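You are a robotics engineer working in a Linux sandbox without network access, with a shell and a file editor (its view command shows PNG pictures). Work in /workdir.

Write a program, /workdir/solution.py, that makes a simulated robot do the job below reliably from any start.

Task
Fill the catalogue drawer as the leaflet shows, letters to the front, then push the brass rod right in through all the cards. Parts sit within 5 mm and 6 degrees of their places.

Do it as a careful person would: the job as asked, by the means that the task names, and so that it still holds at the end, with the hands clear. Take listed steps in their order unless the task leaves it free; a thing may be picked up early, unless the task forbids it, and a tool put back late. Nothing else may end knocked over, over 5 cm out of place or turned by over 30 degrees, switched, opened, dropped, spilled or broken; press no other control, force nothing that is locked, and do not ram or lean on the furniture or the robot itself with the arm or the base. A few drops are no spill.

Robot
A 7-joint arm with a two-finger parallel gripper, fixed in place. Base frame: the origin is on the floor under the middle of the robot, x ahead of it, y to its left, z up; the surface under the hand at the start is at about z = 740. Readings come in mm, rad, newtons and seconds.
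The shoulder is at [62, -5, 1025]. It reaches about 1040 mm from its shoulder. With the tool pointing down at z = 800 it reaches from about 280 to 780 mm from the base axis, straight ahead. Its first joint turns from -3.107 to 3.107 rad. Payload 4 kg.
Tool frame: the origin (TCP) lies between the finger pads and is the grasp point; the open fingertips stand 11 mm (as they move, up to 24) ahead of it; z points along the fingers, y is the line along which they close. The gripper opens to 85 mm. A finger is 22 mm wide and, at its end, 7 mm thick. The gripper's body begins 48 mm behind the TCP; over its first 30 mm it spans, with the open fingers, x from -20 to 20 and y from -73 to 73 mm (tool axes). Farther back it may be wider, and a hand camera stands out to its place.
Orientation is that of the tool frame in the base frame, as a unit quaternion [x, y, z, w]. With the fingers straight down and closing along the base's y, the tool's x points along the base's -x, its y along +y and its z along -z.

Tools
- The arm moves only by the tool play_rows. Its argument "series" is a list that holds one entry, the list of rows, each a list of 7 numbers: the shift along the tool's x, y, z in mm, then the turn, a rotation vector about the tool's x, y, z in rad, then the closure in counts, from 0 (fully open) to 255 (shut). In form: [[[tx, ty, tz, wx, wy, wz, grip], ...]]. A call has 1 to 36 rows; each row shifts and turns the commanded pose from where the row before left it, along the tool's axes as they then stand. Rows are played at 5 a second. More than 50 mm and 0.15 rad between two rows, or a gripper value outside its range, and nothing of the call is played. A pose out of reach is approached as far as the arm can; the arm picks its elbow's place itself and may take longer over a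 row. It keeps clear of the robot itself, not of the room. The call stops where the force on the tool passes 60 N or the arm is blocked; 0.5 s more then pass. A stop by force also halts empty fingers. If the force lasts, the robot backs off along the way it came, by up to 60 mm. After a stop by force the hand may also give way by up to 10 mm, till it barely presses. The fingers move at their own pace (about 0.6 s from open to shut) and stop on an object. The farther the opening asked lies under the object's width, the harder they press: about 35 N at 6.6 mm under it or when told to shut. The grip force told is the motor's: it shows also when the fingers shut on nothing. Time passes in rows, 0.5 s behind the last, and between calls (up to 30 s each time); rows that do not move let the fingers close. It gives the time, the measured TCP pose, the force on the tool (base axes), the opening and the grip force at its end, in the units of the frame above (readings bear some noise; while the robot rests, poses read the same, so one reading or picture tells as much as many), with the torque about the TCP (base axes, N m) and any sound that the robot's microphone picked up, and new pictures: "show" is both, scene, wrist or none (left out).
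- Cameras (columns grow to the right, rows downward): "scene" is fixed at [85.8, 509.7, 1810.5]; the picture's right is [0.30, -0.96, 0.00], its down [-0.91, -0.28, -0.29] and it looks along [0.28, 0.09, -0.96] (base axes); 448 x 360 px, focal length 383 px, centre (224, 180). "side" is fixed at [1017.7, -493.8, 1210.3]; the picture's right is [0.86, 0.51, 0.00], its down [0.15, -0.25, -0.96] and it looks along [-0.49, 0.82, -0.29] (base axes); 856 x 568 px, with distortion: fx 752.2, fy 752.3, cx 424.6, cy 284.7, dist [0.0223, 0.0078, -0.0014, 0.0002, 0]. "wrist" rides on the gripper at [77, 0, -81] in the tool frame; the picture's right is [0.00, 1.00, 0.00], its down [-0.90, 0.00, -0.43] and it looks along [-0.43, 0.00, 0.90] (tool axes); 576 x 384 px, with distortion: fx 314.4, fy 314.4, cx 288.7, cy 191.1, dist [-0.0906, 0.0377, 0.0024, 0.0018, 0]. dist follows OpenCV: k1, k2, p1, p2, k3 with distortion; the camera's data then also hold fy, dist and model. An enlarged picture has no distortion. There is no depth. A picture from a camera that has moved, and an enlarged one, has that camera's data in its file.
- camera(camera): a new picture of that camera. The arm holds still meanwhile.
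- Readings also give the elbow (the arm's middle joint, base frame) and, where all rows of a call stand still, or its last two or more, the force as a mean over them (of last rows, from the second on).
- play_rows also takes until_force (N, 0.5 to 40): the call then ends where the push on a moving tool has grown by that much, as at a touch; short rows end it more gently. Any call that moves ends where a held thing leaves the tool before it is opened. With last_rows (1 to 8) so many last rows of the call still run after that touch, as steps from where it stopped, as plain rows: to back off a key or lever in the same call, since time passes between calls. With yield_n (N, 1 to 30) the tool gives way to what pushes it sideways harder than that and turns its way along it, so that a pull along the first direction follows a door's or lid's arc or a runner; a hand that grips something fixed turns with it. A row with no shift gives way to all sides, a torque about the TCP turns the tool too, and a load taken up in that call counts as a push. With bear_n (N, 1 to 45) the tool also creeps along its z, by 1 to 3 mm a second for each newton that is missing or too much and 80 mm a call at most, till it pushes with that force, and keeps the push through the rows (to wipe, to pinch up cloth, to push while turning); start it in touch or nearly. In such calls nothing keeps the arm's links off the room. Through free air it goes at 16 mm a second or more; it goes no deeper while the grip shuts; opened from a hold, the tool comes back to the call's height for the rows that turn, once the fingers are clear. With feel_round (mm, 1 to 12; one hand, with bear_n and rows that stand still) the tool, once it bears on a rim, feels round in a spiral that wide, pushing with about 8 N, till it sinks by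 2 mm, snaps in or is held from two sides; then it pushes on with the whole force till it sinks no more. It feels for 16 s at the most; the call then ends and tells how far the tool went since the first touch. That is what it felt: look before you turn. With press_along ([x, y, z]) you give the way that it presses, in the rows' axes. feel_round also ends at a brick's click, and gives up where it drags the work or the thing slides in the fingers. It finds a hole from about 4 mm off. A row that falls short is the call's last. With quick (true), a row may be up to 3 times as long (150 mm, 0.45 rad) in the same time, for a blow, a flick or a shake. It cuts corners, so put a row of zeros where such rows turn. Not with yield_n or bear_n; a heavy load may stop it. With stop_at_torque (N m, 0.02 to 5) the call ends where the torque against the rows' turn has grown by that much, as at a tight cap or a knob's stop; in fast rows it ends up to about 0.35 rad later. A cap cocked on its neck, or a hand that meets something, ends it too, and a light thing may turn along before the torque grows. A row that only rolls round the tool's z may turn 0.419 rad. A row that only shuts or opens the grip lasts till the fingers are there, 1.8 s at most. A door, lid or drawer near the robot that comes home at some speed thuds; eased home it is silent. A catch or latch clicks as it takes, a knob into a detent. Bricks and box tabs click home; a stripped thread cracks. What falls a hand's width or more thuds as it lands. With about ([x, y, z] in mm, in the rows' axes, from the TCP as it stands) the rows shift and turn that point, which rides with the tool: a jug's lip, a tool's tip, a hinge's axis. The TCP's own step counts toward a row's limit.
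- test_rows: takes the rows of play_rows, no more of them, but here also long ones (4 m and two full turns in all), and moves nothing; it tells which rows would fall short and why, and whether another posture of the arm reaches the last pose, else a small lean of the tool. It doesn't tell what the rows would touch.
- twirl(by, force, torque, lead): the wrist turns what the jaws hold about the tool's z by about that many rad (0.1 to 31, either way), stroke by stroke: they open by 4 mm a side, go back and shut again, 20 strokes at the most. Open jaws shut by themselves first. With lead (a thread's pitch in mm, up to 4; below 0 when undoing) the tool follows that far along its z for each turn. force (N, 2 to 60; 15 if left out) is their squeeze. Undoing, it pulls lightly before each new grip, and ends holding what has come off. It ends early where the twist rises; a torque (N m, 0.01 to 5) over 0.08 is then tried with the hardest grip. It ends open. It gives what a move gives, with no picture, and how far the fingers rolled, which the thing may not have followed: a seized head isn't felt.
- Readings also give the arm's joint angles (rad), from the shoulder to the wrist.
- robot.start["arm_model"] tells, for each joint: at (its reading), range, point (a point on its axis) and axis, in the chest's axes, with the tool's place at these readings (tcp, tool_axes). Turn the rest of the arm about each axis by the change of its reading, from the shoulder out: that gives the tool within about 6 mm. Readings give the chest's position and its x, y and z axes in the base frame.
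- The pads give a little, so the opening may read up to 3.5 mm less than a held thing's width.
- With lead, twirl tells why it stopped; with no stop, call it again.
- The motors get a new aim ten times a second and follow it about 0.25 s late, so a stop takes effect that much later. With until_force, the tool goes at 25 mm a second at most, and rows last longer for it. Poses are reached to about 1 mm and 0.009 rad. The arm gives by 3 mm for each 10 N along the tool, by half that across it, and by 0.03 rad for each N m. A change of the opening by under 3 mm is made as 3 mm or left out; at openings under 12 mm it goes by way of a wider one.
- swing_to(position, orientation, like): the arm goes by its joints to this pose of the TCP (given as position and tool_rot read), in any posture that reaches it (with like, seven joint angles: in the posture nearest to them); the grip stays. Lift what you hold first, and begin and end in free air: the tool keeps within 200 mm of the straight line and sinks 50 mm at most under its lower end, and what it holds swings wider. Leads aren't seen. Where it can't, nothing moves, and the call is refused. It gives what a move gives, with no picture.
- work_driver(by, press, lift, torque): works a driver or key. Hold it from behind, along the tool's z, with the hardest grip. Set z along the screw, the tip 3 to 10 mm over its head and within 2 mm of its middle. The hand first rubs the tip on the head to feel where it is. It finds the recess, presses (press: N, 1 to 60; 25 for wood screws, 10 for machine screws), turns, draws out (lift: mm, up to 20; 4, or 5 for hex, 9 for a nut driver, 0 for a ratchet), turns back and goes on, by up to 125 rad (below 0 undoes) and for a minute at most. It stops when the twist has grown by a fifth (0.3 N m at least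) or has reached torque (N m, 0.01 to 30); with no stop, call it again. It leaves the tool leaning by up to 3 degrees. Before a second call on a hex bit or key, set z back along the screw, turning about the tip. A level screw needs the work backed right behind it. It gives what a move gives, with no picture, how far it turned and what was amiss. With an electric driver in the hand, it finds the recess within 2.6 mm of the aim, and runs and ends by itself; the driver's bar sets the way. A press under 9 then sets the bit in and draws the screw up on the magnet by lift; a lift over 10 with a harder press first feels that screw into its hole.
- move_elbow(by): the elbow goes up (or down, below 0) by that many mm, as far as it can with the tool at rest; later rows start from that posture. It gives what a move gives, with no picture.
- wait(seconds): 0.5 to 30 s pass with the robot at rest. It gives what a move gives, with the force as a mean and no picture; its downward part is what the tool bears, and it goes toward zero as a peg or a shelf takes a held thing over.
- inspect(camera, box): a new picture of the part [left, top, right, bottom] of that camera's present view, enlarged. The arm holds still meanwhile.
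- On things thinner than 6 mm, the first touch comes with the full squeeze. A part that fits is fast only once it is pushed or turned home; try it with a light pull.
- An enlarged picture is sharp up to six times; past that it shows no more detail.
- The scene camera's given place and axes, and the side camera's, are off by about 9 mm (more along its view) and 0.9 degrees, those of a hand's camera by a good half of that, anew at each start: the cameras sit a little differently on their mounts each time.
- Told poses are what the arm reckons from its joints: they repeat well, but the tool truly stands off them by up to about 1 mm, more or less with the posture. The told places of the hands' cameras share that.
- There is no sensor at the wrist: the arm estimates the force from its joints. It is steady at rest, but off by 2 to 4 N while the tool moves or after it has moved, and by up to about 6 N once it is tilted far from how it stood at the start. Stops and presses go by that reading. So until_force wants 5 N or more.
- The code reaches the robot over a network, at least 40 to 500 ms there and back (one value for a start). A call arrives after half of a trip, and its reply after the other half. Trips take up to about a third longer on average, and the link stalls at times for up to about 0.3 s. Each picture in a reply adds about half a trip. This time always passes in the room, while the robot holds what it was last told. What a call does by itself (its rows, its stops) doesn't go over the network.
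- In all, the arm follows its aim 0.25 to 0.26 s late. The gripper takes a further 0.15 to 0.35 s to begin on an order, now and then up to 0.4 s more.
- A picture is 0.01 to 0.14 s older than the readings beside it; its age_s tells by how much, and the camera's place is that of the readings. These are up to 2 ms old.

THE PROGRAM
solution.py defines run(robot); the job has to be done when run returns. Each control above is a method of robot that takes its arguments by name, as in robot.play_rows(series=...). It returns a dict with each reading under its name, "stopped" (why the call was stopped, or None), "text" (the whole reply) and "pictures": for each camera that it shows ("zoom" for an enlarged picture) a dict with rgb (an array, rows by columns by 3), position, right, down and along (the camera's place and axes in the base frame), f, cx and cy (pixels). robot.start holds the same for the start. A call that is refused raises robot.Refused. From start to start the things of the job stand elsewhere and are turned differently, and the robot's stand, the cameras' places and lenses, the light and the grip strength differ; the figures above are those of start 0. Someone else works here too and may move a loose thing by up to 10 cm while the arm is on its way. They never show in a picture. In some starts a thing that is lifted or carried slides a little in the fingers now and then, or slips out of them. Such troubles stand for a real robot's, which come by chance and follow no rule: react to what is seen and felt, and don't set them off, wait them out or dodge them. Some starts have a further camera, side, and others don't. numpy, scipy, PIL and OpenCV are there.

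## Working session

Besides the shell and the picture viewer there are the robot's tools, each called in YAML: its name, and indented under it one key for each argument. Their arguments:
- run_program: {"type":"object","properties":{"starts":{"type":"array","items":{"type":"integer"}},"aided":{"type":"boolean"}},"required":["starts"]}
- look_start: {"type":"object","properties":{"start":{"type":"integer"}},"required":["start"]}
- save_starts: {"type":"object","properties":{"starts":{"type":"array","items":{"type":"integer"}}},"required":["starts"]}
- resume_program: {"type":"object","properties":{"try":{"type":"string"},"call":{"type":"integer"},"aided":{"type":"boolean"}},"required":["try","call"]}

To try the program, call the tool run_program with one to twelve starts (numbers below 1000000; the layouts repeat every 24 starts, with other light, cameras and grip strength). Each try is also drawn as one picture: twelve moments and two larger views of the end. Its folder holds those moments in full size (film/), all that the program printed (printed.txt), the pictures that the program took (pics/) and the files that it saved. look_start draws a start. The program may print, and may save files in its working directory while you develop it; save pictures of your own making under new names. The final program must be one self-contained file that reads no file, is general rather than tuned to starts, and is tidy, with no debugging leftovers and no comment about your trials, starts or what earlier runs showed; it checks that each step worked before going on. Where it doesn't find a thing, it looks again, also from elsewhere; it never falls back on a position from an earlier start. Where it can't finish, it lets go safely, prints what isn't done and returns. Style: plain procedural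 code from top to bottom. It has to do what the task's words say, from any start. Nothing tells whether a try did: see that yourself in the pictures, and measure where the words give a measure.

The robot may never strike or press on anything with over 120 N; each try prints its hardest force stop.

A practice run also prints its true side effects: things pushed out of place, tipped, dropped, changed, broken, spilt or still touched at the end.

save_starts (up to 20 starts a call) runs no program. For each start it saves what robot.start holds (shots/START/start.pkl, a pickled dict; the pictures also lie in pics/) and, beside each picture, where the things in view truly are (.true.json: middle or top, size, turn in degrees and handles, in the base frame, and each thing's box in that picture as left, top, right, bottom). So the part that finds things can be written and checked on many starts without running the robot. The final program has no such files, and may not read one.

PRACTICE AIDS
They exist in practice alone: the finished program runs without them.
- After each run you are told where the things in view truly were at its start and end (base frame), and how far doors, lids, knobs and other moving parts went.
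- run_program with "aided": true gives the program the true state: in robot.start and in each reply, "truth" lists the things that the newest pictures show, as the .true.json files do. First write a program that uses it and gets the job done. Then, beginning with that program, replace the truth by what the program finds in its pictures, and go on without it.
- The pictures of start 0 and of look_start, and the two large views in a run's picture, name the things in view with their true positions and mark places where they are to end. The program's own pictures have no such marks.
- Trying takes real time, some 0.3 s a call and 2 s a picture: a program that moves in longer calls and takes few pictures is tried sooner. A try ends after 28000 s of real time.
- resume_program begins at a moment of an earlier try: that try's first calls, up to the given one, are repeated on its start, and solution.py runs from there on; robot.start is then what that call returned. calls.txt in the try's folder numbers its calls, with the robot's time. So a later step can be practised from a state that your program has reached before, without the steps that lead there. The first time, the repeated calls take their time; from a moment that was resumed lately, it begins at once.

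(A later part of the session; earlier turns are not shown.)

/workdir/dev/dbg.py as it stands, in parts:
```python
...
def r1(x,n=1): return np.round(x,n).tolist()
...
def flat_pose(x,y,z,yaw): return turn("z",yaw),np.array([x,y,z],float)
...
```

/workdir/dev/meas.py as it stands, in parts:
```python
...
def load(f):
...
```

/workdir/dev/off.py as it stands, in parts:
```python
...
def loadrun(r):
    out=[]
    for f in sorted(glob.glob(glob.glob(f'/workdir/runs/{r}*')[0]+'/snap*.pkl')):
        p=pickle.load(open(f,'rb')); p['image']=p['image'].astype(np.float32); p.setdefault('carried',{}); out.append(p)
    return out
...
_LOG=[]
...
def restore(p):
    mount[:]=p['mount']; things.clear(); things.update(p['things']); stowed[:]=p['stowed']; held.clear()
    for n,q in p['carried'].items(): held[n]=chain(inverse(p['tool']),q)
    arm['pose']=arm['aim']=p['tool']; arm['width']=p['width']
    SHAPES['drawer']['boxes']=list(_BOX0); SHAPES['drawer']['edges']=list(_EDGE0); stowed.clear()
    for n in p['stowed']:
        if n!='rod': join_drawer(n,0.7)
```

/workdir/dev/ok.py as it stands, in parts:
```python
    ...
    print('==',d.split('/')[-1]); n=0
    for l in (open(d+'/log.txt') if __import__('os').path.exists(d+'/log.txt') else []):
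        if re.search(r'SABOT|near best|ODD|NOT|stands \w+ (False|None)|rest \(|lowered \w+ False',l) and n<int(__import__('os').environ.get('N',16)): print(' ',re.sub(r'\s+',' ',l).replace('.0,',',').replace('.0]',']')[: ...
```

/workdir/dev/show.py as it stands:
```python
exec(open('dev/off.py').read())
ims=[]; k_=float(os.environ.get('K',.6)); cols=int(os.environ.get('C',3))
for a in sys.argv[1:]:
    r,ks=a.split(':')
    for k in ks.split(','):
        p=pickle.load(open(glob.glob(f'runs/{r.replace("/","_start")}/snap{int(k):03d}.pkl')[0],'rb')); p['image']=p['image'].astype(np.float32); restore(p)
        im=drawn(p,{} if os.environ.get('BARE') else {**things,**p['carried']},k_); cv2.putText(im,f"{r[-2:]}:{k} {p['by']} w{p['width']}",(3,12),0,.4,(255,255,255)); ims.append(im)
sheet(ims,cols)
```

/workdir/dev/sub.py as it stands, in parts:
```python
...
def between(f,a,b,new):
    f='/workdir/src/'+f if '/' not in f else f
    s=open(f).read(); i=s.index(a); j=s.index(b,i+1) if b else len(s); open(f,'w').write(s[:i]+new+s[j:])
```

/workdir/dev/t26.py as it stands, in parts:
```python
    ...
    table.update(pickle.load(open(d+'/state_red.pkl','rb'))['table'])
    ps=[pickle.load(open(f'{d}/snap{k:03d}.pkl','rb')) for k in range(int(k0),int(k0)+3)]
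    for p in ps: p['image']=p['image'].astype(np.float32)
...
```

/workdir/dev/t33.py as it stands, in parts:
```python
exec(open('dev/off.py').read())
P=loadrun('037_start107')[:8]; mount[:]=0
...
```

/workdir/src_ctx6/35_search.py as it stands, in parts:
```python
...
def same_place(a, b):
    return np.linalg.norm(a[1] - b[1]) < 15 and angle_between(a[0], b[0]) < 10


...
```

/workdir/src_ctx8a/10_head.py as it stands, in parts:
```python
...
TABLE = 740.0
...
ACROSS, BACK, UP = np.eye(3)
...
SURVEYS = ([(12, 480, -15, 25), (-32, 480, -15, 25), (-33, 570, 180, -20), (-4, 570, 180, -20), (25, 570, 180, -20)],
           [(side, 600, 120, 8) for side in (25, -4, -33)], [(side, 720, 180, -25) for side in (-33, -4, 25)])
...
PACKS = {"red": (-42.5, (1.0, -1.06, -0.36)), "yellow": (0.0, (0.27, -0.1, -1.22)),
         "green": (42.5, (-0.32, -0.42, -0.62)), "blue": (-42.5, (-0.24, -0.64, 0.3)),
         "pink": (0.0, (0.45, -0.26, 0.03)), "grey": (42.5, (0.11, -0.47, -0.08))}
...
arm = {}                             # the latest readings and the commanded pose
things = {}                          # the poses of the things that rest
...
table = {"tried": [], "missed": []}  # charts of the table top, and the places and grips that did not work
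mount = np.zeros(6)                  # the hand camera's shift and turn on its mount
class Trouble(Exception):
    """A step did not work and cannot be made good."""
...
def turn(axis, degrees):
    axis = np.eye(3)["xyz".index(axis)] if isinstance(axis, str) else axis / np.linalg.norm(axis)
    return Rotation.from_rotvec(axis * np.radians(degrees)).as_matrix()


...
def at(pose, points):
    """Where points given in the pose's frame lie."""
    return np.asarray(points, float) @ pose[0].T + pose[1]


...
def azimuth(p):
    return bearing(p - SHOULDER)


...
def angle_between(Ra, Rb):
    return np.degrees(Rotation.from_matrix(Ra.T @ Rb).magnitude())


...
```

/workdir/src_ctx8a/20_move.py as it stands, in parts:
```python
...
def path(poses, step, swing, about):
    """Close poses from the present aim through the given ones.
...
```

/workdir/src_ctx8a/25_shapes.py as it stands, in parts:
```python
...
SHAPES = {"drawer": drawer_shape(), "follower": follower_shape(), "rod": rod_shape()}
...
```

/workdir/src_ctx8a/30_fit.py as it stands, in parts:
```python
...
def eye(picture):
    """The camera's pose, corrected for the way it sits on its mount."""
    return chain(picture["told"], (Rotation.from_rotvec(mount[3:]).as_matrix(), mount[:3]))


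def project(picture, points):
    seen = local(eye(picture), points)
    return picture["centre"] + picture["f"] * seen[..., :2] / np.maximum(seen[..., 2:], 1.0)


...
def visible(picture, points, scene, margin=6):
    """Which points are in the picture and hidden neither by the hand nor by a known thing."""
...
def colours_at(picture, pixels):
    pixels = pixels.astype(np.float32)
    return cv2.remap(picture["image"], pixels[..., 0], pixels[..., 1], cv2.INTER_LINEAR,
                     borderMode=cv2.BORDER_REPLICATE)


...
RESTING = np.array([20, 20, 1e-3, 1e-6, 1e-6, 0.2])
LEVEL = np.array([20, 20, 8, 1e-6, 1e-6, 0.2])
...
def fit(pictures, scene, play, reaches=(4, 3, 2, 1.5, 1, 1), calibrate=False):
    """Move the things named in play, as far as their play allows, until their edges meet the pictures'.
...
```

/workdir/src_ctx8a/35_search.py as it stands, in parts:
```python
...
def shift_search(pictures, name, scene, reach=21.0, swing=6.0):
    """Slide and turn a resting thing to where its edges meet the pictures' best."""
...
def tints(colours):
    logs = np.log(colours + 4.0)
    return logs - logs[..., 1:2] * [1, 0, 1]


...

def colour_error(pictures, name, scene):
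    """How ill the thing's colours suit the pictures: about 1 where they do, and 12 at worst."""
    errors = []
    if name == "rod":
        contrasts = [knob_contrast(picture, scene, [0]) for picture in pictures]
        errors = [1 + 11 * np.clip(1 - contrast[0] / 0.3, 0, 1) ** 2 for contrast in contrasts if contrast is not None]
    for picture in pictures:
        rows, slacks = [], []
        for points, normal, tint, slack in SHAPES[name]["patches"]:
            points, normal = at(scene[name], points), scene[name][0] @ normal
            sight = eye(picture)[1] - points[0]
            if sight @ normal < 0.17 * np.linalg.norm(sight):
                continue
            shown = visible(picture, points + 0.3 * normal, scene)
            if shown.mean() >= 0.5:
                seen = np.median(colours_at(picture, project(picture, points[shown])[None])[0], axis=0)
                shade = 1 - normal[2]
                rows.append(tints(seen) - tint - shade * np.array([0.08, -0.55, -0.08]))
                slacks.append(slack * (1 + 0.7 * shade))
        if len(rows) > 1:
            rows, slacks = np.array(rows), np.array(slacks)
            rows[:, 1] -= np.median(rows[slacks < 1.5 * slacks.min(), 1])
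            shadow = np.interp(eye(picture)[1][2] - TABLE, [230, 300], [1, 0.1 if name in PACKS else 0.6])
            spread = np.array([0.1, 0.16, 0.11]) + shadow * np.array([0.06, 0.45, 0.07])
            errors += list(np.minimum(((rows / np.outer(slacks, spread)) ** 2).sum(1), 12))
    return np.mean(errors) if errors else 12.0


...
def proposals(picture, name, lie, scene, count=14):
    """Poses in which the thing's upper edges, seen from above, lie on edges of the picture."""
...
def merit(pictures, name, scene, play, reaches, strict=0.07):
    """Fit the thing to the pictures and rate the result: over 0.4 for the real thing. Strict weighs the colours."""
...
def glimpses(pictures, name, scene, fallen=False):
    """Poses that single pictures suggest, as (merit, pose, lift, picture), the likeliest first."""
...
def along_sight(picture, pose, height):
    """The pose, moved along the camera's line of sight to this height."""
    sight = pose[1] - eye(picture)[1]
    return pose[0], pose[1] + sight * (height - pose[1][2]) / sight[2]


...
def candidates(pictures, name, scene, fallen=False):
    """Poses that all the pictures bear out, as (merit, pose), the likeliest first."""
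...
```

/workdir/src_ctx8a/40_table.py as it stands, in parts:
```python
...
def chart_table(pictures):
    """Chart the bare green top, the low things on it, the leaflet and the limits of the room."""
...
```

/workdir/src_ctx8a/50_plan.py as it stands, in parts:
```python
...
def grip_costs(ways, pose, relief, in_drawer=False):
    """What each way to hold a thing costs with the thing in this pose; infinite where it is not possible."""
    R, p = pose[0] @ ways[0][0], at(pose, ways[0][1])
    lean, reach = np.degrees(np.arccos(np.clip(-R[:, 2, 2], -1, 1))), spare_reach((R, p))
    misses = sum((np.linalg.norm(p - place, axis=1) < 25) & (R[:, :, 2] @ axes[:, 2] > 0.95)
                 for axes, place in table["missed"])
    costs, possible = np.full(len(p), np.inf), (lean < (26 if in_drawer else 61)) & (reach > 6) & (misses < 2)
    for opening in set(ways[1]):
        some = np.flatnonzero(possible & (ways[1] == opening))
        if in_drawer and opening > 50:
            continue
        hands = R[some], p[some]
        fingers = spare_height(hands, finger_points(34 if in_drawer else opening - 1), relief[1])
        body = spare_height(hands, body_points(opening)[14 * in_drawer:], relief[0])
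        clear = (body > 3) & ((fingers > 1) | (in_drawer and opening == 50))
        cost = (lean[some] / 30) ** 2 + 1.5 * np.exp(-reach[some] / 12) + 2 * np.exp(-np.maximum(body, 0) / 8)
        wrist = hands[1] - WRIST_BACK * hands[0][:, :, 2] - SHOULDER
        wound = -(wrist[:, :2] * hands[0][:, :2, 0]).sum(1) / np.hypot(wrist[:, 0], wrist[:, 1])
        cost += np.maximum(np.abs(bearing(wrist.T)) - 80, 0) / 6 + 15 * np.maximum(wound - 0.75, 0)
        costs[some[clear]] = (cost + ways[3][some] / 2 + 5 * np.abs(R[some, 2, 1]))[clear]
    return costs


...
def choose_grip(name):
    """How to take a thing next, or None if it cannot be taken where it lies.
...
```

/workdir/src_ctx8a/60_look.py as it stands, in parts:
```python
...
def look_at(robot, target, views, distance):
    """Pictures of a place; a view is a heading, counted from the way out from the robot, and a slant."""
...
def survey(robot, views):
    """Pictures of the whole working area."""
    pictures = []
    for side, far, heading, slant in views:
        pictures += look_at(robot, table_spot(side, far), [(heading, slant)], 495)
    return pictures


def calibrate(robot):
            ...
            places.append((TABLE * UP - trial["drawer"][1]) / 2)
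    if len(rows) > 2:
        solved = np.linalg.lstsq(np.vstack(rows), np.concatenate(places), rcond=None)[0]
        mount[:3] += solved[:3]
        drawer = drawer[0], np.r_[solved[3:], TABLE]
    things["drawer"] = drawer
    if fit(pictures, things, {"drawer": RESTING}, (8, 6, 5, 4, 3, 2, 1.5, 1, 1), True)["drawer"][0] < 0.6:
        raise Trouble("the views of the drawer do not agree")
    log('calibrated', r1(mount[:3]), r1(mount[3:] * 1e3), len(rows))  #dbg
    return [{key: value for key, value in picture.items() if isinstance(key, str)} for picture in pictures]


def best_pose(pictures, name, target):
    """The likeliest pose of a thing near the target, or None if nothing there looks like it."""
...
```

```bash
cd /workdir; cat > /tmp/e.py <<'E'
from dev.sub import *
between('60_look.py','def calibrate(robot):','def best_pose(','''def sightings(pictures, guess):
    """The pictures that show the drawer well near the guess, as (merit, the pose that it has there, picture)."""
    found = []
    for picture in pictures:
        trial = {"drawer": guess}
        shift_search([picture], "drawer", trial, 30)
        worth = merit([picture], "drawer", trial, LEVEL, (6, 4, 3, 2, 1.5, 1))
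        if worth > 0.55:
            found.append((worth, trial["drawer"], picture))
    return found


def rough_drawer(pictures):
    """The drawer's pose on which the pictures agree best, or None."""
    guesses = [along_sight(picture, pose, TABLE) for _, pose, _, picture in glimpses(pictures, "drawer", {})[:10]]
    seen = max((sightings(pictures, guess) for guess in guesses), default=[],
               key=lambda seen: sum(worth - 0.45 for worth, _, _ in seen))
    if not seen:
        return None
    _, pose, picture = max(seen, key=lambda item: item[0])
    return along_sight(picture, pose, TABLE)


def fit_mount(pictures, drawer):
    """Find the camera's seat on its mount and the drawer's exact pose. True if the views agree on them."""
    rows, places = [np.hstack([np.eye(3) / 8, np.zeros((3, 2))])], [np.zeros(3)]
    for _, pose, picture in sightings(pictures, drawer):
        rows.append(np.hstack([eye(picture)[0], -np.eye(3)[:, :2]]) / 2)
        places.append((TABLE * UP - pose[1]) / 2)
    if len(rows) > 2:
        solved = np.linalg.lstsq(np.vstack(rows), np.concatenate(places), rcond=None)[0]
        mount[:3] += solved[:3]
        drawer = drawer[0], np.r_[solved[3:], TABLE]
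    things["drawer"] = drawer
    share = fit(pictures, things, {"drawer": RESTING}, (8, 6, 5, 4, 3, 2, 1.5, 1, 1), True)["drawer"][0]
    log('calibrated', r1(mount[:3]), r1(mount[3:] * 1e3), len(rows), share)  #dbg
    return share >= 0.6


def calibrate(robot):
    """Find the drawer, and from several views of it how the hand camera sits on its mount. Returns the pictures."""
    for count in range(len(SURVEYS)):
        mount[:] = 0
        pictures = survey(robot, sum(SURVEYS[:count + 1], []))
        drawer = rough_drawer(pictures)
        if not drawer:
            continue
        across = turn("z", azimuth(drawer[1]))
        for side, heading in ((1, 100), (-1, 260)):
            pictures += look_at(robot, drawer[1] + across @ [-70, 110 * side, 0], [(heading, 15)], 400)
        pictures += look_at(robot, drawer[1] + 40 * UP, [(180, 8)], 230)
        if fit_mount(pictures, drawer):
            return [{key: value for key, value in picture.items() if isinstance(key, str)} for picture in pictures]
    raise Trouble("the drawer was not found")


''')
E
PYTHONPATH=. python /tmp/e.py; cat > dev/t34.py <<'E'
exec(open('dev/off.py').read())
import time,re
from multiprocessing import Pool
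def log(*a): _LOG.append(a)
def job(d):
    cv2.setNumThreads(1)
    P=[pickle.load(open(f'{d}/snap{k:03d}.pkl','rb')) for k in range(1,9)]
    for p in P: p['image']=p['image'].astype(np.float32); p.setdefault('carried',{})
    mount[:]=0; things.clear(); t=time.time()
    dr=rough_drawer(P[:5]); ok=dr and fit_mount(P,dr)
    old=[l for l in open(d+'/log.txt') if 'calibrated' in l][0] if os.path.exists(d+'/log.txt') else '[0] calibrated [0,0,0]'
    o=np.array(eval(old[old.index('[',2):old.index(']',8)+1]))
    return f"{d[-8:]} {ok} m={r1(mount[:3],0)} d={np.abs(mount[:3]-o).max():.1f} n={_LOG[-1][3]-1} sh={_LOG[-1][4]} {time.time()-t:.0f}s"
ds=[d for r in sys.argv[1:] for d in sorted(glob.glob(f'runs/{r}*'))]
with Pool(os.cpu_count()) as pool:
    for l in pool.imap(job,ds): print(l.replace('.0,',',').replace('.0]',']'))
E
nproc; OMP_NUM_THREADS=1 timeout 560 python dev/t34.py 028 036 037
```

```text
2
_start70 True m=[3, -6, -1] d=0.0 n=8 sh=0.92 15s
_start71 True m=[2, 1, -6] d=0.0 n=7 sh=0.88 15s
_start72 True m=[3, -3, -1] d=0.0 n=7 sh=0.94 15s
_start73 True m=[-3, -1, 1] d=0.0 n=7 sh=0.9 15s
_start74 True m=[-4, -5, -13] d=0.1 n=6 sh=0.93 16s
_start75 True m=[1, 3, -3] d=0.1 n=7 sh=0.91 15s
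_start76 True m=[5, -3, -1] d=0.0 n=7 sh=0.91 16s
_start77 True m=[-1, 5, 2] d=0.1 n=8 sh=0.9 15s
_start78 True m=[-3, -2, 11] d=0.0 n=5 sh=0.92 17s
_start79 True m=[4, 1, 1] d=0.0 n=7 sh=0.93 16s
_start80 True m=[3, -2, -7] d=0.0 n=7 sh=0.93 17s
_start81 True m=[1, -3, -0] d=0.0 n=7 sh=0.91 16s
start100 True m=[-7, 2, 6] d=0.0 n=7 sh=0.92 16s
start101 True m=[-1, 1, -3] d=0.0 n=8 sh=0.9 18s
start102 True m=[7, -0, -6] d=0.0 n=6 sh=0.91 16s
start103 True m=[1, -0, -1] d=0.0 n=7 sh=0.92 16s
start104 True m=[-4, -1, -1] d=0.0 n=7 sh=0.94 16s
start105 True m=[0, -2, 12] d=0.0 n=5 sh=0.87 16s
_start94 True m=[7, -1, -13] d=0.0 n=6 sh=0.92 17s
_start95 True m=[0, 0, 7] d=0.1 n=7 sh=0.92 16s
_start96 True m=[3, -1, -7] d=0.0 n=7 sh=0.94 17s
_start97 True m=[-4, -2, 16] d=0.1 n=5 sh=0.92 17s
_start98 True m=[4, 3, 2] d=0.0 n=7 sh=0.92 17s
_start99 True m=[-2, -7, 0] d=0.0 n=7 sh=0.92 24s
start106 True m=[5, 1, 9] d=0.0 n=5 sh=0.94 24s
start107 True m=[-0, -4, -13] d=12.8 n=6 sh=0.94 16s
start108 True m=[-0, 0, -6] d=0.0 n=7 sh=0.92 29s
start109 True m=[-2, -3, -10] d=0.0 n=7 sh=0.93 22s
start110 True m=[1, -10, -4] d=0.0 n=7 sh=0.93 17s
start111 True m=[9, -2, -9] d=0.0 n=7 sh=0.91 17s
start112 True m=[-0, 1, -1] d=0.0 n=7 sh=0.91 16s
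start113 True m=[-1, -2, 8] d=0.1 n=6 sh=0.8 16s
start114 True m=[4, 2, -2] d=0.0 n=7 sh=0.91 15s
start115 True m=[5, 0, -2] d=0.0 n=7 sh=0.87 15s
start116 True m=[3, -0, -0] d=0.0 n=7 sh=0.9 15s
start117 True m=[-12, -2, -7] d=0.0 n=6 sh=0.92 14s
```

```bash
cd /workdir; sed -e "s|    mount\[:\]=0; things.clear(); t=time.time()|    rng=np.random.default_rng(int(d[-2:])); old=[l for l in open(d+'/log.txt') if 'calibrated' in l][0]; o=np.array(eval(old[old.index('[',2):old.index(']',8)+1])); E=np.array([13,13,22.])*rng.choice([-1,1],3)\n    for p in P: p['told']=shifted(p['told'],*(o-E))\n    mount[:]=0; things.clear(); t=time.time()|; s|np.abs(mount\[:3\]-o)|np.abs(mount[:3]-E)|" dev/t34.py > dev/t35.py; OMP_NUM_THREADS=1 timeout 560 python dev/t35.py 036; head -32 runs/037_start117/log.txt | cut -c1-170;  K=.55 C=4 python dev/show.py 037/117:4,9,10,18,24,27,70,73
```

```text
start100 False m=[14, 17, 4] d=17.8 n=3 sh=0.48 17s
start101 False m=[5, 2, -2] d=24.1 n=1 sh=0.33 16s
start102 True m=[13, -13, -22] d=0.1 n=2 sh=0.91 12s
start103 False m=[6, -6, -3] d=18.6 n=1 sh=0.34 15s
start104 True m=[13, 13, 22] d=0.1 n=3 sh=0.93 19s
start105 True m=[13, 13, -22] d=0.1 n=2 sh=0.87 17s
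_start94 True m=[-6, -14, 21] d=7.1 n=2 sh=0.66 16s
_start95 True m=[-13, 13, -22] d=0.1 n=3 sh=0.91 16s
_start96 False m=[1, 11, 2] d=19.9 n=1 sh=0.45 16s
_start97 True m=[-13, 13, -22] d=0.1 n=2 sh=0.92 16s
_start98 True m=[-17, 6, 20] d=7.3 n=2 sh=0.66 16s
_start99 False m=[4, 10, 5] d=16.8 n=2 sh=0.51 15s
[0]   swing not possible False [93.0, 22.0, -10.0, 88.0, 4.0, 70.0, 76.0] [91.0, 6.0, 0.0, 89.0, -0.0, 85.0, 160.0]
[8] calibrated [-12.1, -2.3, -7.0] [-3.1, -0.2, 1.5] 7
[8]  stock red [(0.44, [395.0, 327.0, 752.0], -44.0), (0.15, [34.0, 580.0, 752.0], -45.0)]
[8]  stock yellow [(0.53, [34.0, 580.0, 752.0], -45.0), (0.21, [34.0, 581.0, 752.0], 135.0)]
[8]  stock green [(0.52, [448.0, 381.0, 752.0], -44.0), (0.21, [34.0, 580.0, 752.0], -45.0)]
[8]  stock blue [(0.63, [139.0, 687.0, 752.0], -45.0), (0.19, [139.0, 687.0, 752.0], 134.0)]
[8]  stock pink [(0.46, [343.0, 273.0, 752.0], -44.0), (0.34, [87.0, 633.0, 752.0], -45.0)]
[8]  stock grey [(0.6, [87.0, 633.0, 752.0], -45.0), (0.36, [343.0, 273.0, 752.0], -44.0)]
[8]  stock follower [(0.76, [-45.0, 768.0, 767.0], -135.0), (0.51, [4.0, 718.0, 767.0], 45.0)]
[8]   wide red False [(0.45, [395.0, 327.0, 752.0]), (0.17, [34.0, 580.0, 752.0]), (0.04, [34.0, 581.0, 752.0])]
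[11]   near red 0.48 ([395.0, 327.0, 752.0], -44.0)
[11]   near best red 0.48 ([395.0, 327.0, 752.0], [-0.0, 0.0, 1.0])
[11]   wide yellow False [(0.54, [34.0, 580.0, 752.0]), (0.21, [34.0, 581.0, 752.0]), (0.03, [448.0, 381.0, 752.0])]
[14]   there blue [0.62, 0.62] (0.67, 160, 1.5) ([-0.0, -0.2, -0.0], [0.0, 0.0, 0.4])
[14]   there grey [0.69, 0.69] (0.72, 264, 1.4) ([-0.3, -0.4, 0.0], [0.0, 0.0, 0.2])
[14]   near yellow 0.48 ([33.0, 580.0, 752.0], -45.0)
[14]   near best yellow 0.48 ([33.0, 580.0, 752.0], [0.0, -0.0, 1.0])
[14]   wide green False [(0.54, [448.0, 381.0, 752.0]), (0.2, [448.0, 381.0, 752.0]), (0.0, [72.0, 649.0, 752.0])]
[17]   there red [0.76, 0.76] (0.78, 386, 2.2) ([0.2, -0.0, -0.0], [0.0, -0.0, 0.0])
[17]   near green 0.62 ([447.0, 381.0, 752.0], -44.0)
[17]   near best green 0.62 ([447.0, 381.0, 752.0], [0.0, 0.0, 1.0])
[17]   wide pink False [(0.48, [343.0, 273.0, 752.0]), (0.14, [409.0, 319.0, 740.0]), (0.06, [343.0, 273.0, 752.0])]
[20]   there red [0.72, 0.72] (0.75, 249, 4.0) ([-0.0, 0.3, 0.0], [0.0, 0.0, 0.1])
[20]   there green [0.75, 0.75] (0.8, 193, 2.4) ([0.0, 0.0, -0.0], [0.0, -0.0, 0.2])
[20]   near pink 0 None
[20]   near best pink 0.02 ([433.0, 370.0, 775.0], [0.02, -1.0, 0.03])
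[20]   wide pink True [(0.48, [343.0, 273.0, 752.0]), (0.13, [664.0, 554.0, 803.0]), (-0.01, [49.0, 569.0, 740.0])]
[20]   swing not possible False [41.0, 8.0, 3.0, 118.0, -3.0, 50.0, -152.0] [105.0, 38.0, 0.0, 39.0, 16.0, 95.0, -64.0]
[23]   wide pink False [(0.56, [343.0, 273.0, 752.0]), (0.22, [342.0, 273.0, 752.0]), (0.0, [317.0, 298.0, 752.0])]
[26]   there red [0.67, 0.67] (0.7, 234, 3.8) ([-0.1, 0.0, 0.0], [0.0, 0.0, -0.0])
[26]   there green [0.75, 0.75] (0.8, 194, 2.3) ([-0.1, 0.0, -0.0], [0.0, -0.0, -0.1])
[26]   near pink 0 None
```

View /workdir/pics/a.png

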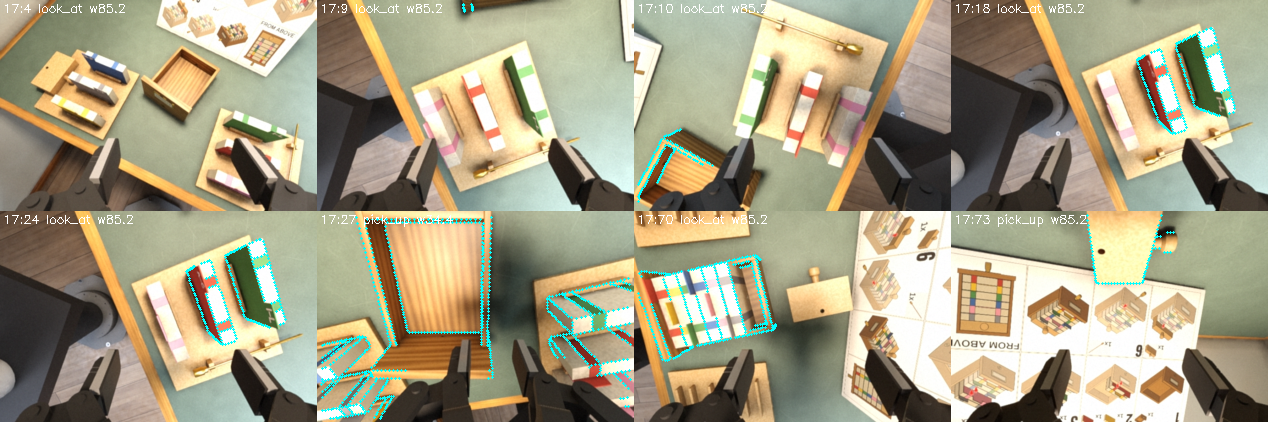

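```bash
cd /workdir; cat > dev/t36.py <<'E'
exec(open('dev/off.py').read())
def show(run,ks,name,pose):
    P=loadrun(run)
    for k in ks:
        p=P[k-1]; restore(p); sc={**things,name:pose}; fit([p],sc,{name:RESTING},(2,1.5,1,1)); print(k,name,r1(colour_error([p],name,sc)))
        for points,normal,tint,slack in SHAPES[name]['patches']:
            points,normal=at(sc[name],points),sc[name][0]@normal; sight=eye(p)[1]-points[0]
            if sight@normal<.17*np.linalg.norm(sight): continue
            sh=visible(p,points+.3*normal,sc)
            if sh.mean()>=.5:
                seen=np.median(colours_at(p,project(p,points[sh])[None])[0],axis=0); print('   ',r1(normal[2],0),seen.astype(int),r1(tints(seen)-tint,2))
show('037_start117',[10,18],'pink',flat_pose(342,274,752,-44))
show('037_start117',[9],'red',flat_pose(395,328,752,-44))
E
python dev/t36.py; sed -n '/^\[65\]/,/^\[85\]/p' runs/037_start117/log.txt | cut -c1-200 | sed 's/the force on the tool changed.*as the tool got/TOUCH/' | sed -n 1,32p
```

```text
10 pink 2.3
    -0.0 [150  96 112] [-0.02, 5.27, 0.12]
    1.0 [254 254 233] [-0.12, 5.56, 0.11]
    -0.0 [211 183 146] [0.02, 5.23, -0.02]
    1.0 [246 160 172] [-0.03, 5.36, 0.04]
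    -0.0 [194 115 120] [0.06, 5.05, 0.01]
    1.0 [145 134 125] [-0.05, 4.93, 0.13]
    -0.0 [161 140 118] [0.01, 4.97, 0.03]
    1.0 [173 113 138] [-0.03, 5.02, 0.16]
    -0.0 [168 102 119] [0.04, 4.92, 0.12]
    1.0 [188 183 171] [-0.09, 5.23, 0.13]
    -0.0 [184 172 155] [-0.05, 5.17, 0.1]
18 pink 4.9
    1.0 [254 254 253] [-0.12, 5.55, 0.2]
    1.0 [255 222 229] [-0.32, 5.68, 0.0]
    1.0 [255 254 227] [-0.12, 5.56, 0.09]
    1.0 [254 214 225] [-0.28, 5.65, 0.02]
    1.0 [254 253 228] [-0.12, 5.55, 0.1]
9 red 7.3
    1.0 [254 254 253] [-0.12, 5.55, 0.2]
    1.0 [254 125  91] [-0.31, 5.93, 0.05]
    1.0 [254 254 254] [-0.12, 5.56, 0.2]
    1.0 [254 129  96] [-0.34, 5.95, 0.07]
    1.0 [254 254 254] [-0.12, 5.55, 0.2]
[65]   there drawer [0.78, 0.78] (0.84, 153, 12.0) ([0.2, -0.9, 0.0], [-0.0, -0.0, -0.0])
[65]   there grey [0.82, 0.82] (0.88, 166, 0.6) ([-0.3, 1.1, -0.0], [-0.0, -0.0, 0.0])
[65]   stands grey True ([-0.3, 1.1, -0.0], [-0.0, -0.0, 0.0])
[65] STATE follower time 827.8
[65]   grip follower cost 6.6 23.6 inf open 85.0 lean 30.0 rest ([447.0, 667.0, 802.0], [-1.0, -0.3, 0.0])
[66]   there follower [0.56, 0.56] (0.69, 50, 1.4) ([0.3, -0.0, -0.7], [-0.0, 0.1, 0.0])
[67]   there follower [0.77, 0.77] (0.91, 66, 1.1) ([0.1, 0.0, -0.1], [-0.0, -0.0, 0.0])
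[67]   took follower 70.0 ([-0.1, 0.1, -0.4], [0.2, -0.0, 0.0])
[68]   in hand follower 0.74 ([-0.7, -0.2, -0.3], [0.2, 0.0, -0.0])
[68]   set down follower [414.6, 651.3, 773.5] 875.0
[68]   grip follower cost 2.3 7.1 inf open 58.0 lean 45.0 rest ([402.0, 589.0, 740.0], [0.0, 0.0, 1.0])
[68]   swing not possible True [50.0, 34.0, -4.0, 120.0, -90.0, 54.0, 150.0] [84.0, 30.0, 0.0, 107.0, 62.0, 51.0, -122.0]
[69]   there follower [0.01, 0.05] (0.09, 12, 2.3) ([-0.0, -5.6, -15.4], [3.0, -0.0, 0.0])
[72]   near follower 0.56 ([442.0, 631.0, 755.0], 52.0)
[72]   near best follower 0.56 ([442.0, 631.0, 755.0], [0.0, -1.0, 0.0])
[72]   grip follower cost 3.3 17.4 inf open 85.0 lean 40.0 rest ([479.0, 574.0, 802.0], [0.5, -0.9, 0.0])
[73]   there follower [0.64, 0.64] (0.78, 54, 2.5) ([-0.2, -0.0, 0.1], [0.0, -0.0, -0.0])
[74]   there follower [0.52, 0.52] (0.66, 44, 1.4) ([-0.4, 0.0, 0.3], [-0.0, 0.0, -0.0])
[74]    move short stopped in row 9: TOUCH ([-8.5, 0.7, -8.5], [-0.3, 0.9, 
[74]   NOT taken follower 85.2
[77]   near follower 0.53 ([442.0, 631.0, 755.0], 52.0)
[77]   near best follower 0.53 ([442.0, 631.0, 755.0], [0.0, -1.0, 0.0])
[77]   grip follower cost 3.3 17.4 inf open 85.0 lean 40.0 rest ([479.0, 574.0, 802.0], [0.5, -0.9, 0.0])
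[78]   there follower [0.62, 0.62] (0.77, 51, 2.4) ([-0.2, -0.0, 0.4], [0.0, -0.1, -0.0])
[79]   there follower [0.49, 0.49] (0.63, 43, 1.4) ([-0.5, 0.0, 0.2], [-0.0, 0.0, -0.0])
[79]    move short stopped in row 9: TOUCH ([-7.6, 0.2, -9.1], [-0.1, 1.1, 
[79]   NOT taken follower 85.2
[82]   near follower 0.6 ([442.0, 631.0, 755.0], 52.0)
[82]   near best follower 0.6 ([442.0, 631.0, 755.0], [-0.0, 1.0, 0.0])
[82]   grip follower cost 3.0 18.6 inf open 85.0 lean 30.0 rest ([497.0, 599.0, 802.0], [-0.0, -1.0, 0.0])
[83]   there follower [0.83, 0.83] (0.94, 90, 6.1) ([0.4, 0.0, -0.1], [-0.0, -0.1, -0.0])
[84]   there follower [0.84, 0.84] (0.97, 77, 3.0) ([-0.4, 0.0, 0.1], [-0.0, 0.1, -0.0])
```

```bash
cd /workdir; awk '$1>855 && $1<925' runs/037_start117/trace.txt | cut -c1-150; K=.6 C=3 python dev/show.py 037/117:67,68,69; grep -h "set down follower" runs/03[367]*/log.txt | awk '{print $7}' | tr '\n' ' '
```

```text
858.7 sw -3 st 476 q [1.64, 0.47, 0.14, 1.76, 0.6, 0.78, 1.61] p [214.0, 497.0, 941.0] w 70.0 F [-1.6, 1.3, -2.9]  
865.9 sw 2 st 382 q [0.92, 0.57, -0.02, 2.08, -1.55, 0.96, 2.56] p [124.0, 516.0, 948.0] w 70.0 F [2.1, -1.3, 1.6]  
869.3 sw -2 st 581 q [0.77, 1.11, 0.06, 1.34, -1.58, 0.92, 2.3] p [415.0, 651.0, 818.0] w 70.0 F [3.3, 0.2, -0.5]  
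872.0 sw -1 st 580 q [0.77, 1.14, 0.04, 1.33, -1.61, 0.9, 2.34] p [415.0, 651.0, 798.0] w 70.0 F [3.9, -0.6, 1.1]  
875.0 sw 0 st 584 q [0.76, 1.19, 0.03, 1.32, -1.63, 0.89, 2.39] p [415.0, 651.0, 774.0] w 70.0 F [2.6, -0.9, 2.4]  
877.1 sw 0 st 584 q [0.76, 1.19, 0.03, 1.32, -1.63, 0.89, 2.39] p [415.0, 651.0, 773.0] w 85.2 F [3.1, -0.3, 2.5]  
878.6 sw -1 st 577 q [0.77, 1.1, 0.04, 1.35, -1.59, 0.89, 2.32] p [414.0, 650.0, 816.0] w 85.2 F [3.5, -1.1, -0.6]  
886.0 sw -3 st 575 q [0.79, 0.96, 0.09, 1.36, -1.49, 0.93, 2.14] p [414.0, 650.0, 900.0] w 85.6 F [2.8, -0.2, 0.5]  
889.4 sw 3 st 380 q [0.88, 0.6, -0.06, 2.09, -1.57, 0.95, 2.61] p [125.0, 516.0, 936.0] w 72.0 F [2.2, -1.4, -0.1]  
901.1 sw -41 st 586 q [1.91, 1.0, 0.9, 1.33, -0.02, 0.68, -1.17] p [325.0, 633.0, 905.0] w 72.0 F [-0.3, 0.0, -2.7]  
905.8 sw -9 st 442 q [1.69, 0.53, 0.33, 1.89, 0.95, 0.74, -2.01] p [324.0, 448.0, 940.0] w 85.2 F [-1.9, 2.1, -0.4]  
916.8 sw 3 st 565 q [1.1, 0.5, -0.06, 1.4, -0.25, 1.2, 1.44] p [202.0, 500.0, 996.0] w 85.2 F [0.0, -0.5, -0.8]  
919.8 sw 2 st 720 q [0.94, 1.02, 0.03, 0.39, -0.3, 1.66, 1.31] p [404.0, 602.0, 996.0] w 85.2 F [1.7, 0.0, 0.8]  
921.4 sw 3 st 720 q [0.94, 1.02, 0.03, 0.39, -0.3, 1.66, 1.31] p [404.0, 602.0, 996.0] w 85.2 F [1.7, 0.0, 0.8]  
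850.6] 811.8] 848.7] 814.2] 847.6] 851.1] 812.7] 774.7] 811.6] 849.0] 809.0] 851.8] 811.9] 850.8] 809.7] 850.8] 853.3] 850.8] 818.5] 773.5] 849.5] 810.1] 
```

View /workdir/pics/a.png

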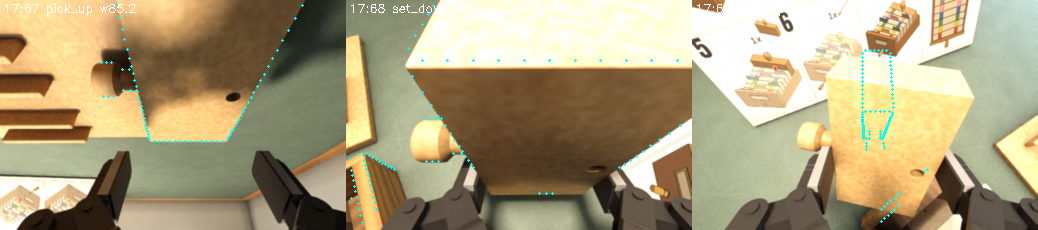

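```bash
cd /workdir; cat > dev/t37.py <<'E'
exec(open('dev/off.py').read())
from multiprocessing import Pool
def log(*a): pass
def job(d):
    cv2.setNumThreads(1)
    P=[pickle.load(open(f'{d}/snap{k:03d}.pkl','rb')) for k in range(1,10)]
    for p in P: p['image']=p['image'].astype(np.float32); p.setdefault('carried',{})
    restore(P[8]); S=pickle.load(open(d+'/state_red.pkl','rb')); T=S['things']; D=things['drawer']; things.clear(); things['drawer']=D; out=[]
    for n in [*PACKS,'follower']:
        f=candidates(P[:8],n,things); good=[w for w,q in f if n in T and (same_place(q,T[n]) or n=='follower' and np.linalg.norm(q[1]-T[n][1])<15)]; bad=[w for w,q in f if w not in good]
        out.append(f'{max(good,default=0):.2f}/{max(bad,default=0):.2f}')
    return d[-3:]+' '+' '.join(out)+f" white={np.mean(P[5]['image'].max(2)>250):.2f}"
with Pool(2) as pool:
    for l in pool.imap(job,[glob.glob(f'runs/{r}*')[0] for r in sys.argv[1:]]): print(l)
E
python - <<'E'
import glob,pickle,numpy as np
w=[(float(np.mean(pickle.load(open(d+'/snap006.pkl','rb'))['image'].max(2)>250)),float(np.mean(pickle.load(open(d+'/snap006.pkl','rb'))['image'])),d[5:]) for r in ('025','028','033','036','037') for d in glob.glob(f'runs/{r}*')]
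print([(round(a,2),round(b),c) for a,b,c in sorted(w)[-6:]]); print([(round(b),c) for a,b,c in sorted(w,key=lambda t:t[1])[:4]])
E
export OMP_NUM_THREADS=1; python dev/t37.py 037_start117 037_start113
cat > /tmp/e.py <<'E'
from dev.sub import *
sub('35_search.py','''def colour_error(pictures''','''def unclipped(colours, expected):
    """The colours, with channels that are cut off at white raised to suit the other channels and the expected tints."""
    logs, cut = expected + expected[:, 1:2] * [1, 0, 1], colours > 250
    level = 0 if cut.all() else np.median((np.log(colours + 4.0) - logs)[~cut])
    return np.where(cut, np.maximum(colours, np.exp(level + logs) - 4.0), colours)


def colour_error(pictures''')
sub('35_search.py','''                rows.append(tints(seen) - tint - shade * np.array([0.08, -0.55, -0.08]))
                slacks.append(slack * (1 + 0.7 * shade))
        if len(rows) > 1:
            rows, slacks = np.array(rows), np.array(slacks)
''','''                patches.append((seen, tint + shade * np.array([0.08, -0.55, -0.08]), slack * (1 + 0.7 * shade)))
        if len(patches) > 1:
            seen, expected, slacks = map(np.array, zip(*patches))
            rows = tints(unclipped(seen, expected)) - expected
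''')
sub('35_search.py','''        rows, slacks = [], []
''','''        patches = []
''')
sub('50_plan.py','''    """What each way to hold a thing costs with the thing in this pose; infinite where it is not possible."""
''','''    """What each way to hold a thing costs with the thing in this pose; infinite where it is not possible.

    A thing on end is held across its height only at the top, where the fingers cannot catch under a knob or tab.
    """
''')
sub('50_plan.py','''    for opening in set(ways[1]):
''','''    possible &= (ways[1] < 85) | (p[:, 2] - pose[1][2] > 30 * abs(pose[0][2, 0]) - 10)
    for opening in set(ways[1]):
''')
between('60_look.py','def fit_mount(','def calibrate(','''def fit_mount(pictures, drawer, least):
    """Find the camera's seat on its mount and the drawer's exact pose. True if the views agree well enough on them."""
    for depth in (0, 15, -15):
        mount[:] = 0, 0, depth, 0, 0, 0
        rows, places = [np.hstack([np.eye(3) / 8, np.zeros((3, 2))])], [np.zeros(3)]
        for _, pose, picture in sightings(pictures, drawer):
            rows.append(np.hstack([eye(picture)[0], -np.eye(3)[:, :2]]) / 2)
            places.append((TABLE * UP - pose[1]) / 2)
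        things["drawer"] = drawer
        if len(rows) > 2:
            solved = np.linalg.lstsq(np.vstack(rows), np.concatenate(places), rcond=None)[0]
            mount[:3] += solved[:3]
            things["drawer"] = drawer[0], np.r_[solved[3:], TABLE]
        share = fit(pictures, things, {"drawer": RESTING}, (8, 6, 5, 4, 3, 2, 1.5, 1, 1), True)["drawer"][0]
        log('calibrated', r1(mount[:3]), r1(mount[3:] * 1e3), len(rows), share)  #dbg
        if share > least:
            return True
    mount[:] = 0
    return False


''')
sub('60_look.py','''    for count in range(len(SURVEYS)):
        mount[:] = 0
''','''    for count, least in enumerate((0.74, 0.66, 0.6)):
''')
sub('60_look.py','fit_mount(pictures, drawer):\n            return [','fit_mount(pictures, drawer, least):\n            return [')
E
PYTHONPATH=. python /tmp/e.py; sed -i 's/fit_mount(P,dr)/fit_mount(P,dr,.74)/' dev/t34.py dev/t35.py; python dev/t37.py 037_start117 037_start113; python dev/t35.py 036
```

```text
[(0.04, 110, '036_start101'), (0.05, 110, '028_start76'), (0.05, 107, '033_start90'), (0.06, 113, '036_start94'), (0.08, 114, '028_start70'), (0.18, 147, '037_start117')]
[(62, '025_start62'), (68, '036_start103'), (71, '025_start60'), (71, '033_start82')]
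117 0.45/0.16 0.53/0.21 0.52/0.21 0.63/0.19 0.48/0.34 0.60/0.35 0.70/0.50 white=0.18
113 0.73/0.21 0.80/0.29 0.72/0.29 0.80/0.28 0.81/0.40 0.75/0.51 0.84/0.68 white=0.00
117 0.68/0.19 0.61/0.26 0.63/0.25 0.73/0.31 0.62/0.36 0.68/0.36 0.74/0.54 white=0.18
113 0.73/0.21 0.80/0.29 0.72/0.29 0.80/0.28 0.81/0.40 0.75/0.51 0.84/0.68 white=0.00
start100 True m=[13, 13, 22] d=0.1 n=7 sh=0.92 19s
start101 True m=[-13, 13, 22] d=0.1 n=7 sh=0.9 19s
start102 True m=[13, -13, -22] d=0.1 n=2 sh=0.91 13s
start103 True m=[13, -13, -22] d=0.1 n=6 sh=0.92 16s
start104 True m=[13, 13, 22] d=0.1 n=3 sh=0.93 17s
start105 True m=[13, 13, -22] d=0.1 n=2 sh=0.87 15s
_start94 True m=[-13, -13, 22] d=0.1 n=5 sh=0.92 15s
_start95 True m=[-13, 13, -22] d=0.1 n=3 sh=0.91 15s
_start96 True m=[13, 13, 22] d=0.0 n=7 sh=0.93 18s
_start97 True m=[-13, 13, -22] d=0.1 n=2 sh=0.92 16s
_start98 True m=[-13, 13, 22] d=0.1 n=5 sh=0.92 17s
_start99 True m=[13, 13, 22] d=0.1 n=7 sh=0.92 16s
```

```bash
cd /workdir; export OMP_NUM_THREADS=1; cat > dev/t38.py <<'E'
exec(open('dev/off.py').read())
from multiprocessing import Pool
def log(*a): pass
def job(a):
    d,g=a; d=glob.glob(f'runs/{d}*')[0]; cv2.setNumThreads(1)
    P=[pickle.load(open(f'{d}/snap{k:03d}.pkl','rb')) for k in range(1,9)]
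    for p in P: p['image']=np.minimum(p['image'].astype(np.float32)*np.float32(g),255); p.setdefault('carried',{})
    S=pickle.load(open(d+'/state_red.pkl','rb')); T=S['things']; things.clear(); mount[:]=0; table.pop('top',None); out=[]
    dr=rough_drawer(P[:5]); ok=dr and fit_mount(P,dr,.74)
    if not ok: return f'{d[-3:]} {g} no drawer'
    P=[{k:v for k,v in p.items() if isinstance(k,str)} for p in P]
    for n in [*PACKS,'follower']:
        f=candidates(P,n,things); good=[(w,q) for w,q in f if n in T and (same_place(q,T[n]) or n=='follower' and np.linalg.norm(q[1]-T[n][1])<15)]; bad=[w for w,q in f if w not in [x[0] for x in good]]
        out.append(f'{max([x[0] for x in good],default=0):.2f}/{max(bad,default=0):.2f}')
        if n in T: things[n]=T[n]
    chart_table(P); F=S['table']['free']
    return f"{d[-3:]} {g} mean {P[5]['image'].mean():.0f} "+' '.join(out)+f" free {table['free'].sum()/F.sum():.2f} diff {(table['free']^F).sum()/F.sum():.2f}"
J=[('037_start117',[1.2]*3),('036_start94',[1.55]*3),('036_start101',[1.6,1.5,1.35]),('036_start103',[.7]*3),('036_start95',[1.1,1,.88]),('036_start98',[.9,1,1.12]),('037_start110',[1,1.08,1]),('037_start112',[1,.92,1])]
with Pool(2) as pool:
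    for l in pool.imap(job,J): print(l)
E
timeout 570 python dev/t38.py; cat > dev/t39.py <<'E'
exec(open('dev/off.py').read())
for r in sys.argv[1:]:
    S=pickle.load(open(glob.glob(f'runs/{r}*')[0]+'/state_follower.pkl','rb')); table.update(S['table']); table.update(tried=[],missed=[]); things.clear(); things.update(S['things']); SHAPES['drawer']['boxes']=S['boxes']
    if 'follower' in things: print(r,end=' '); choose_grip('follower') or print('NONE')
E
python dev/t39.py 037_start117 037_start113 037_start110 036_start96 036_start105 033_start83 033_start93 028_start72 | cut -c1-140
```

```text
117 [1.2, 1.2, 1.2] mean 171 0.61/0.16 0.60/0.16 0.63/0.16 0.61/0.25 0.00/0.41 0.61/0.31 0.80/0.53 free 0.86 diff 0.22
t94 [1.55, 1.55, 1.55] mean 162 0.60/0.29 0.71/0.30 0.65/0.33 0.59/0.33 0.00/0.47 0.64/0.48 0.80/0.29 free 0.94 diff 0.28
101 [1.6, 1.5, 1.35] mean 153 0.78/0.25 0.63/0.31 0.76/0.35 0.74/0.29 0.63/0.52 0.76/0.49 0.83/0.24 free 1.14 diff 0.15
103 [0.7, 0.7, 0.7] mean 48 0.76/0.32 0.85/0.41 0.80/0.33 0.77/0.45 0.83/0.50 0.79/0.44 0.88/0.32 free 1.00 diff 0.00
t95 [1.1, 1, 0.88] mean 98 0.75/0.27 0.72/0.36 0.74/0.36 0.77/0.31 0.79/0.48 0.72/0.41 0.81/0.31 free 1.06 diff 0.06
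t98 [0.9, 1, 1.12] mean 86 0.65/0.23 0.59/0.34 0.63/0.30 0.66/0.49 0.60/0.40 0.70/0.41 0.81/0.35 free 1.00 diff 0.00
110 [1, 1.08, 1] mean 82 0.70/0.21 0.58/0.28 0.66/0.36 0.68/0.35 0.66/0.38 0.74/0.47 0.65/0.35 free 1.00 diff 0.00
112 [1, 0.92, 1] mean 102 0.65/0.27 0.65/0.27 0.80/0.33 0.69/0.24 0.67/0.59 0.75/0.34 0.86/0.25 free 1.03 diff 0.03
037_start117 [0]   grip follower cost 7.3 23.2 inf open 85.0 lean 30.0 rest ([300.0, 732.0, 802.0], [-0.7, -0.7, 0.0])
037_start113 [0]   grip follower cost 5.4 22.4 inf open 85.0 lean 35.0 rest ([412.0, 686.0, 802.0], [0.5, -0.9, 0.0])
037_start110 [0]   grip follower cost 6.4 21.7 inf open 85.0 lean 35.0 rest ([412.0, 686.0, 802.0], [0.5, -0.9, 0.0])
036_start96 [0]   grip follower cost 7.8 21.7 inf open 85.0 lean 40.0 rest ([447.0, 667.0, 802.0], [0.5, -0.9, 0.0])
036_start105 [0]   grip follower cost 8.0 23.6 inf open 85.0 lean 30.0 rest ([327.0, 691.0, 802.0], [0.7, -0.7, 0.0])
033_start83 [0]   grip follower cost 7.9 22.8 inf open 85.0 lean 35.0 rest ([412.0, 686.0, 802.0], [0.3, -1.0, 0.0])
033_start93 [0]   grip follower cost 7.3 23.3 inf open 85.0 lean 30.0 rest ([412.0, 686.0, 802.0], [-0.9, -0.5, 0.0])
028_start72 [0]   grip follower cost 7.8 21.7 inf open 85.0 lean 40.0 rest ([447.0, 667.0, 802.0], [0.5, -0.9, 0.0])
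```

```bash
cd /workdir; export OMP_NUM_THREADS=1; cat > dev/t40.py <<'E'
exec(open('dev/off.py').read())
for d,g in (('037_start117',1.2),('036_start94',1.55)):
    d=glob.glob(f'runs/{d}*')[0]
    P=[pickle.load(open(f'{d}/snap{k:03d}.pkl','rb')) for k in range(1,9)]
    for p in P: p['image']=np.minimum(p['image'].astype(np.float32)*np.float32(g),255); p.setdefault('carried',{})
    S=pickle.load(open(d+'/state_red.pkl','rb')); T=S['things']; mount[:]=S['mount']; things.clear(); things['drawer']=pickle.load(open(d+'/snap009.pkl','rb'))['things']['drawer']
    print('truth',merit(P,'pink',{**things,'pink':T['pink']},RESTING,(3,2,1.5,1)),arm['dbg'])
    for p in P:
        pr=proposals(p,'red',(np.eye(3),0.),things,30); near=[(i//2,r1(colour_error([p],'pink',{**things,'pink':q}))) for i,q in enumerate(pr) if np.linalg.norm((q[1]-T['pink'][1])[:2])<15 and angle_between(q[0],T['pink'][0])<10]
        print(near,r1(merit([p],'pink',{**things,'pink':T['pink']},LEVEL,(3,2,1.5,1)),2),arm['dbg'])
E
python dev/t40.py
```

```text
truth 0.4995079060717255 (0.59, 328, 1.0)
[] 0.56 (0.67, 92, 0.5)
[] 0.39 (0.51, 60, 0.5)
[] 0.1 (0.81, 62, 8.3)
[] -0.84 (0.0, 0, 12.0)
[] -0.84 (0.0, 0, 12.0)
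[] 0.53 (0.64, 68, 0.2)
[] 0.49 (0.6, 63, 0.2)
[] -0.84 (0.0, 0, 12.0)
truth 0.41767563212409453 (0.6, 271, 2.2)
[] 0.52 (0.64, 68, 0.3)
[] 0.03 (0.62, 86, 7.3)
[] -0.37 (0.61, 39, 12.0)
[] -0.84 (0.0, 0, 12.0)
[] -0.84 (0.0, 0, 12.0)
[] 0.59 (0.69, 91, 0.3)
[] -0.84 (0.0, 0, 12.0)
[] -0.84 (0.0, 0, 12.0)
```

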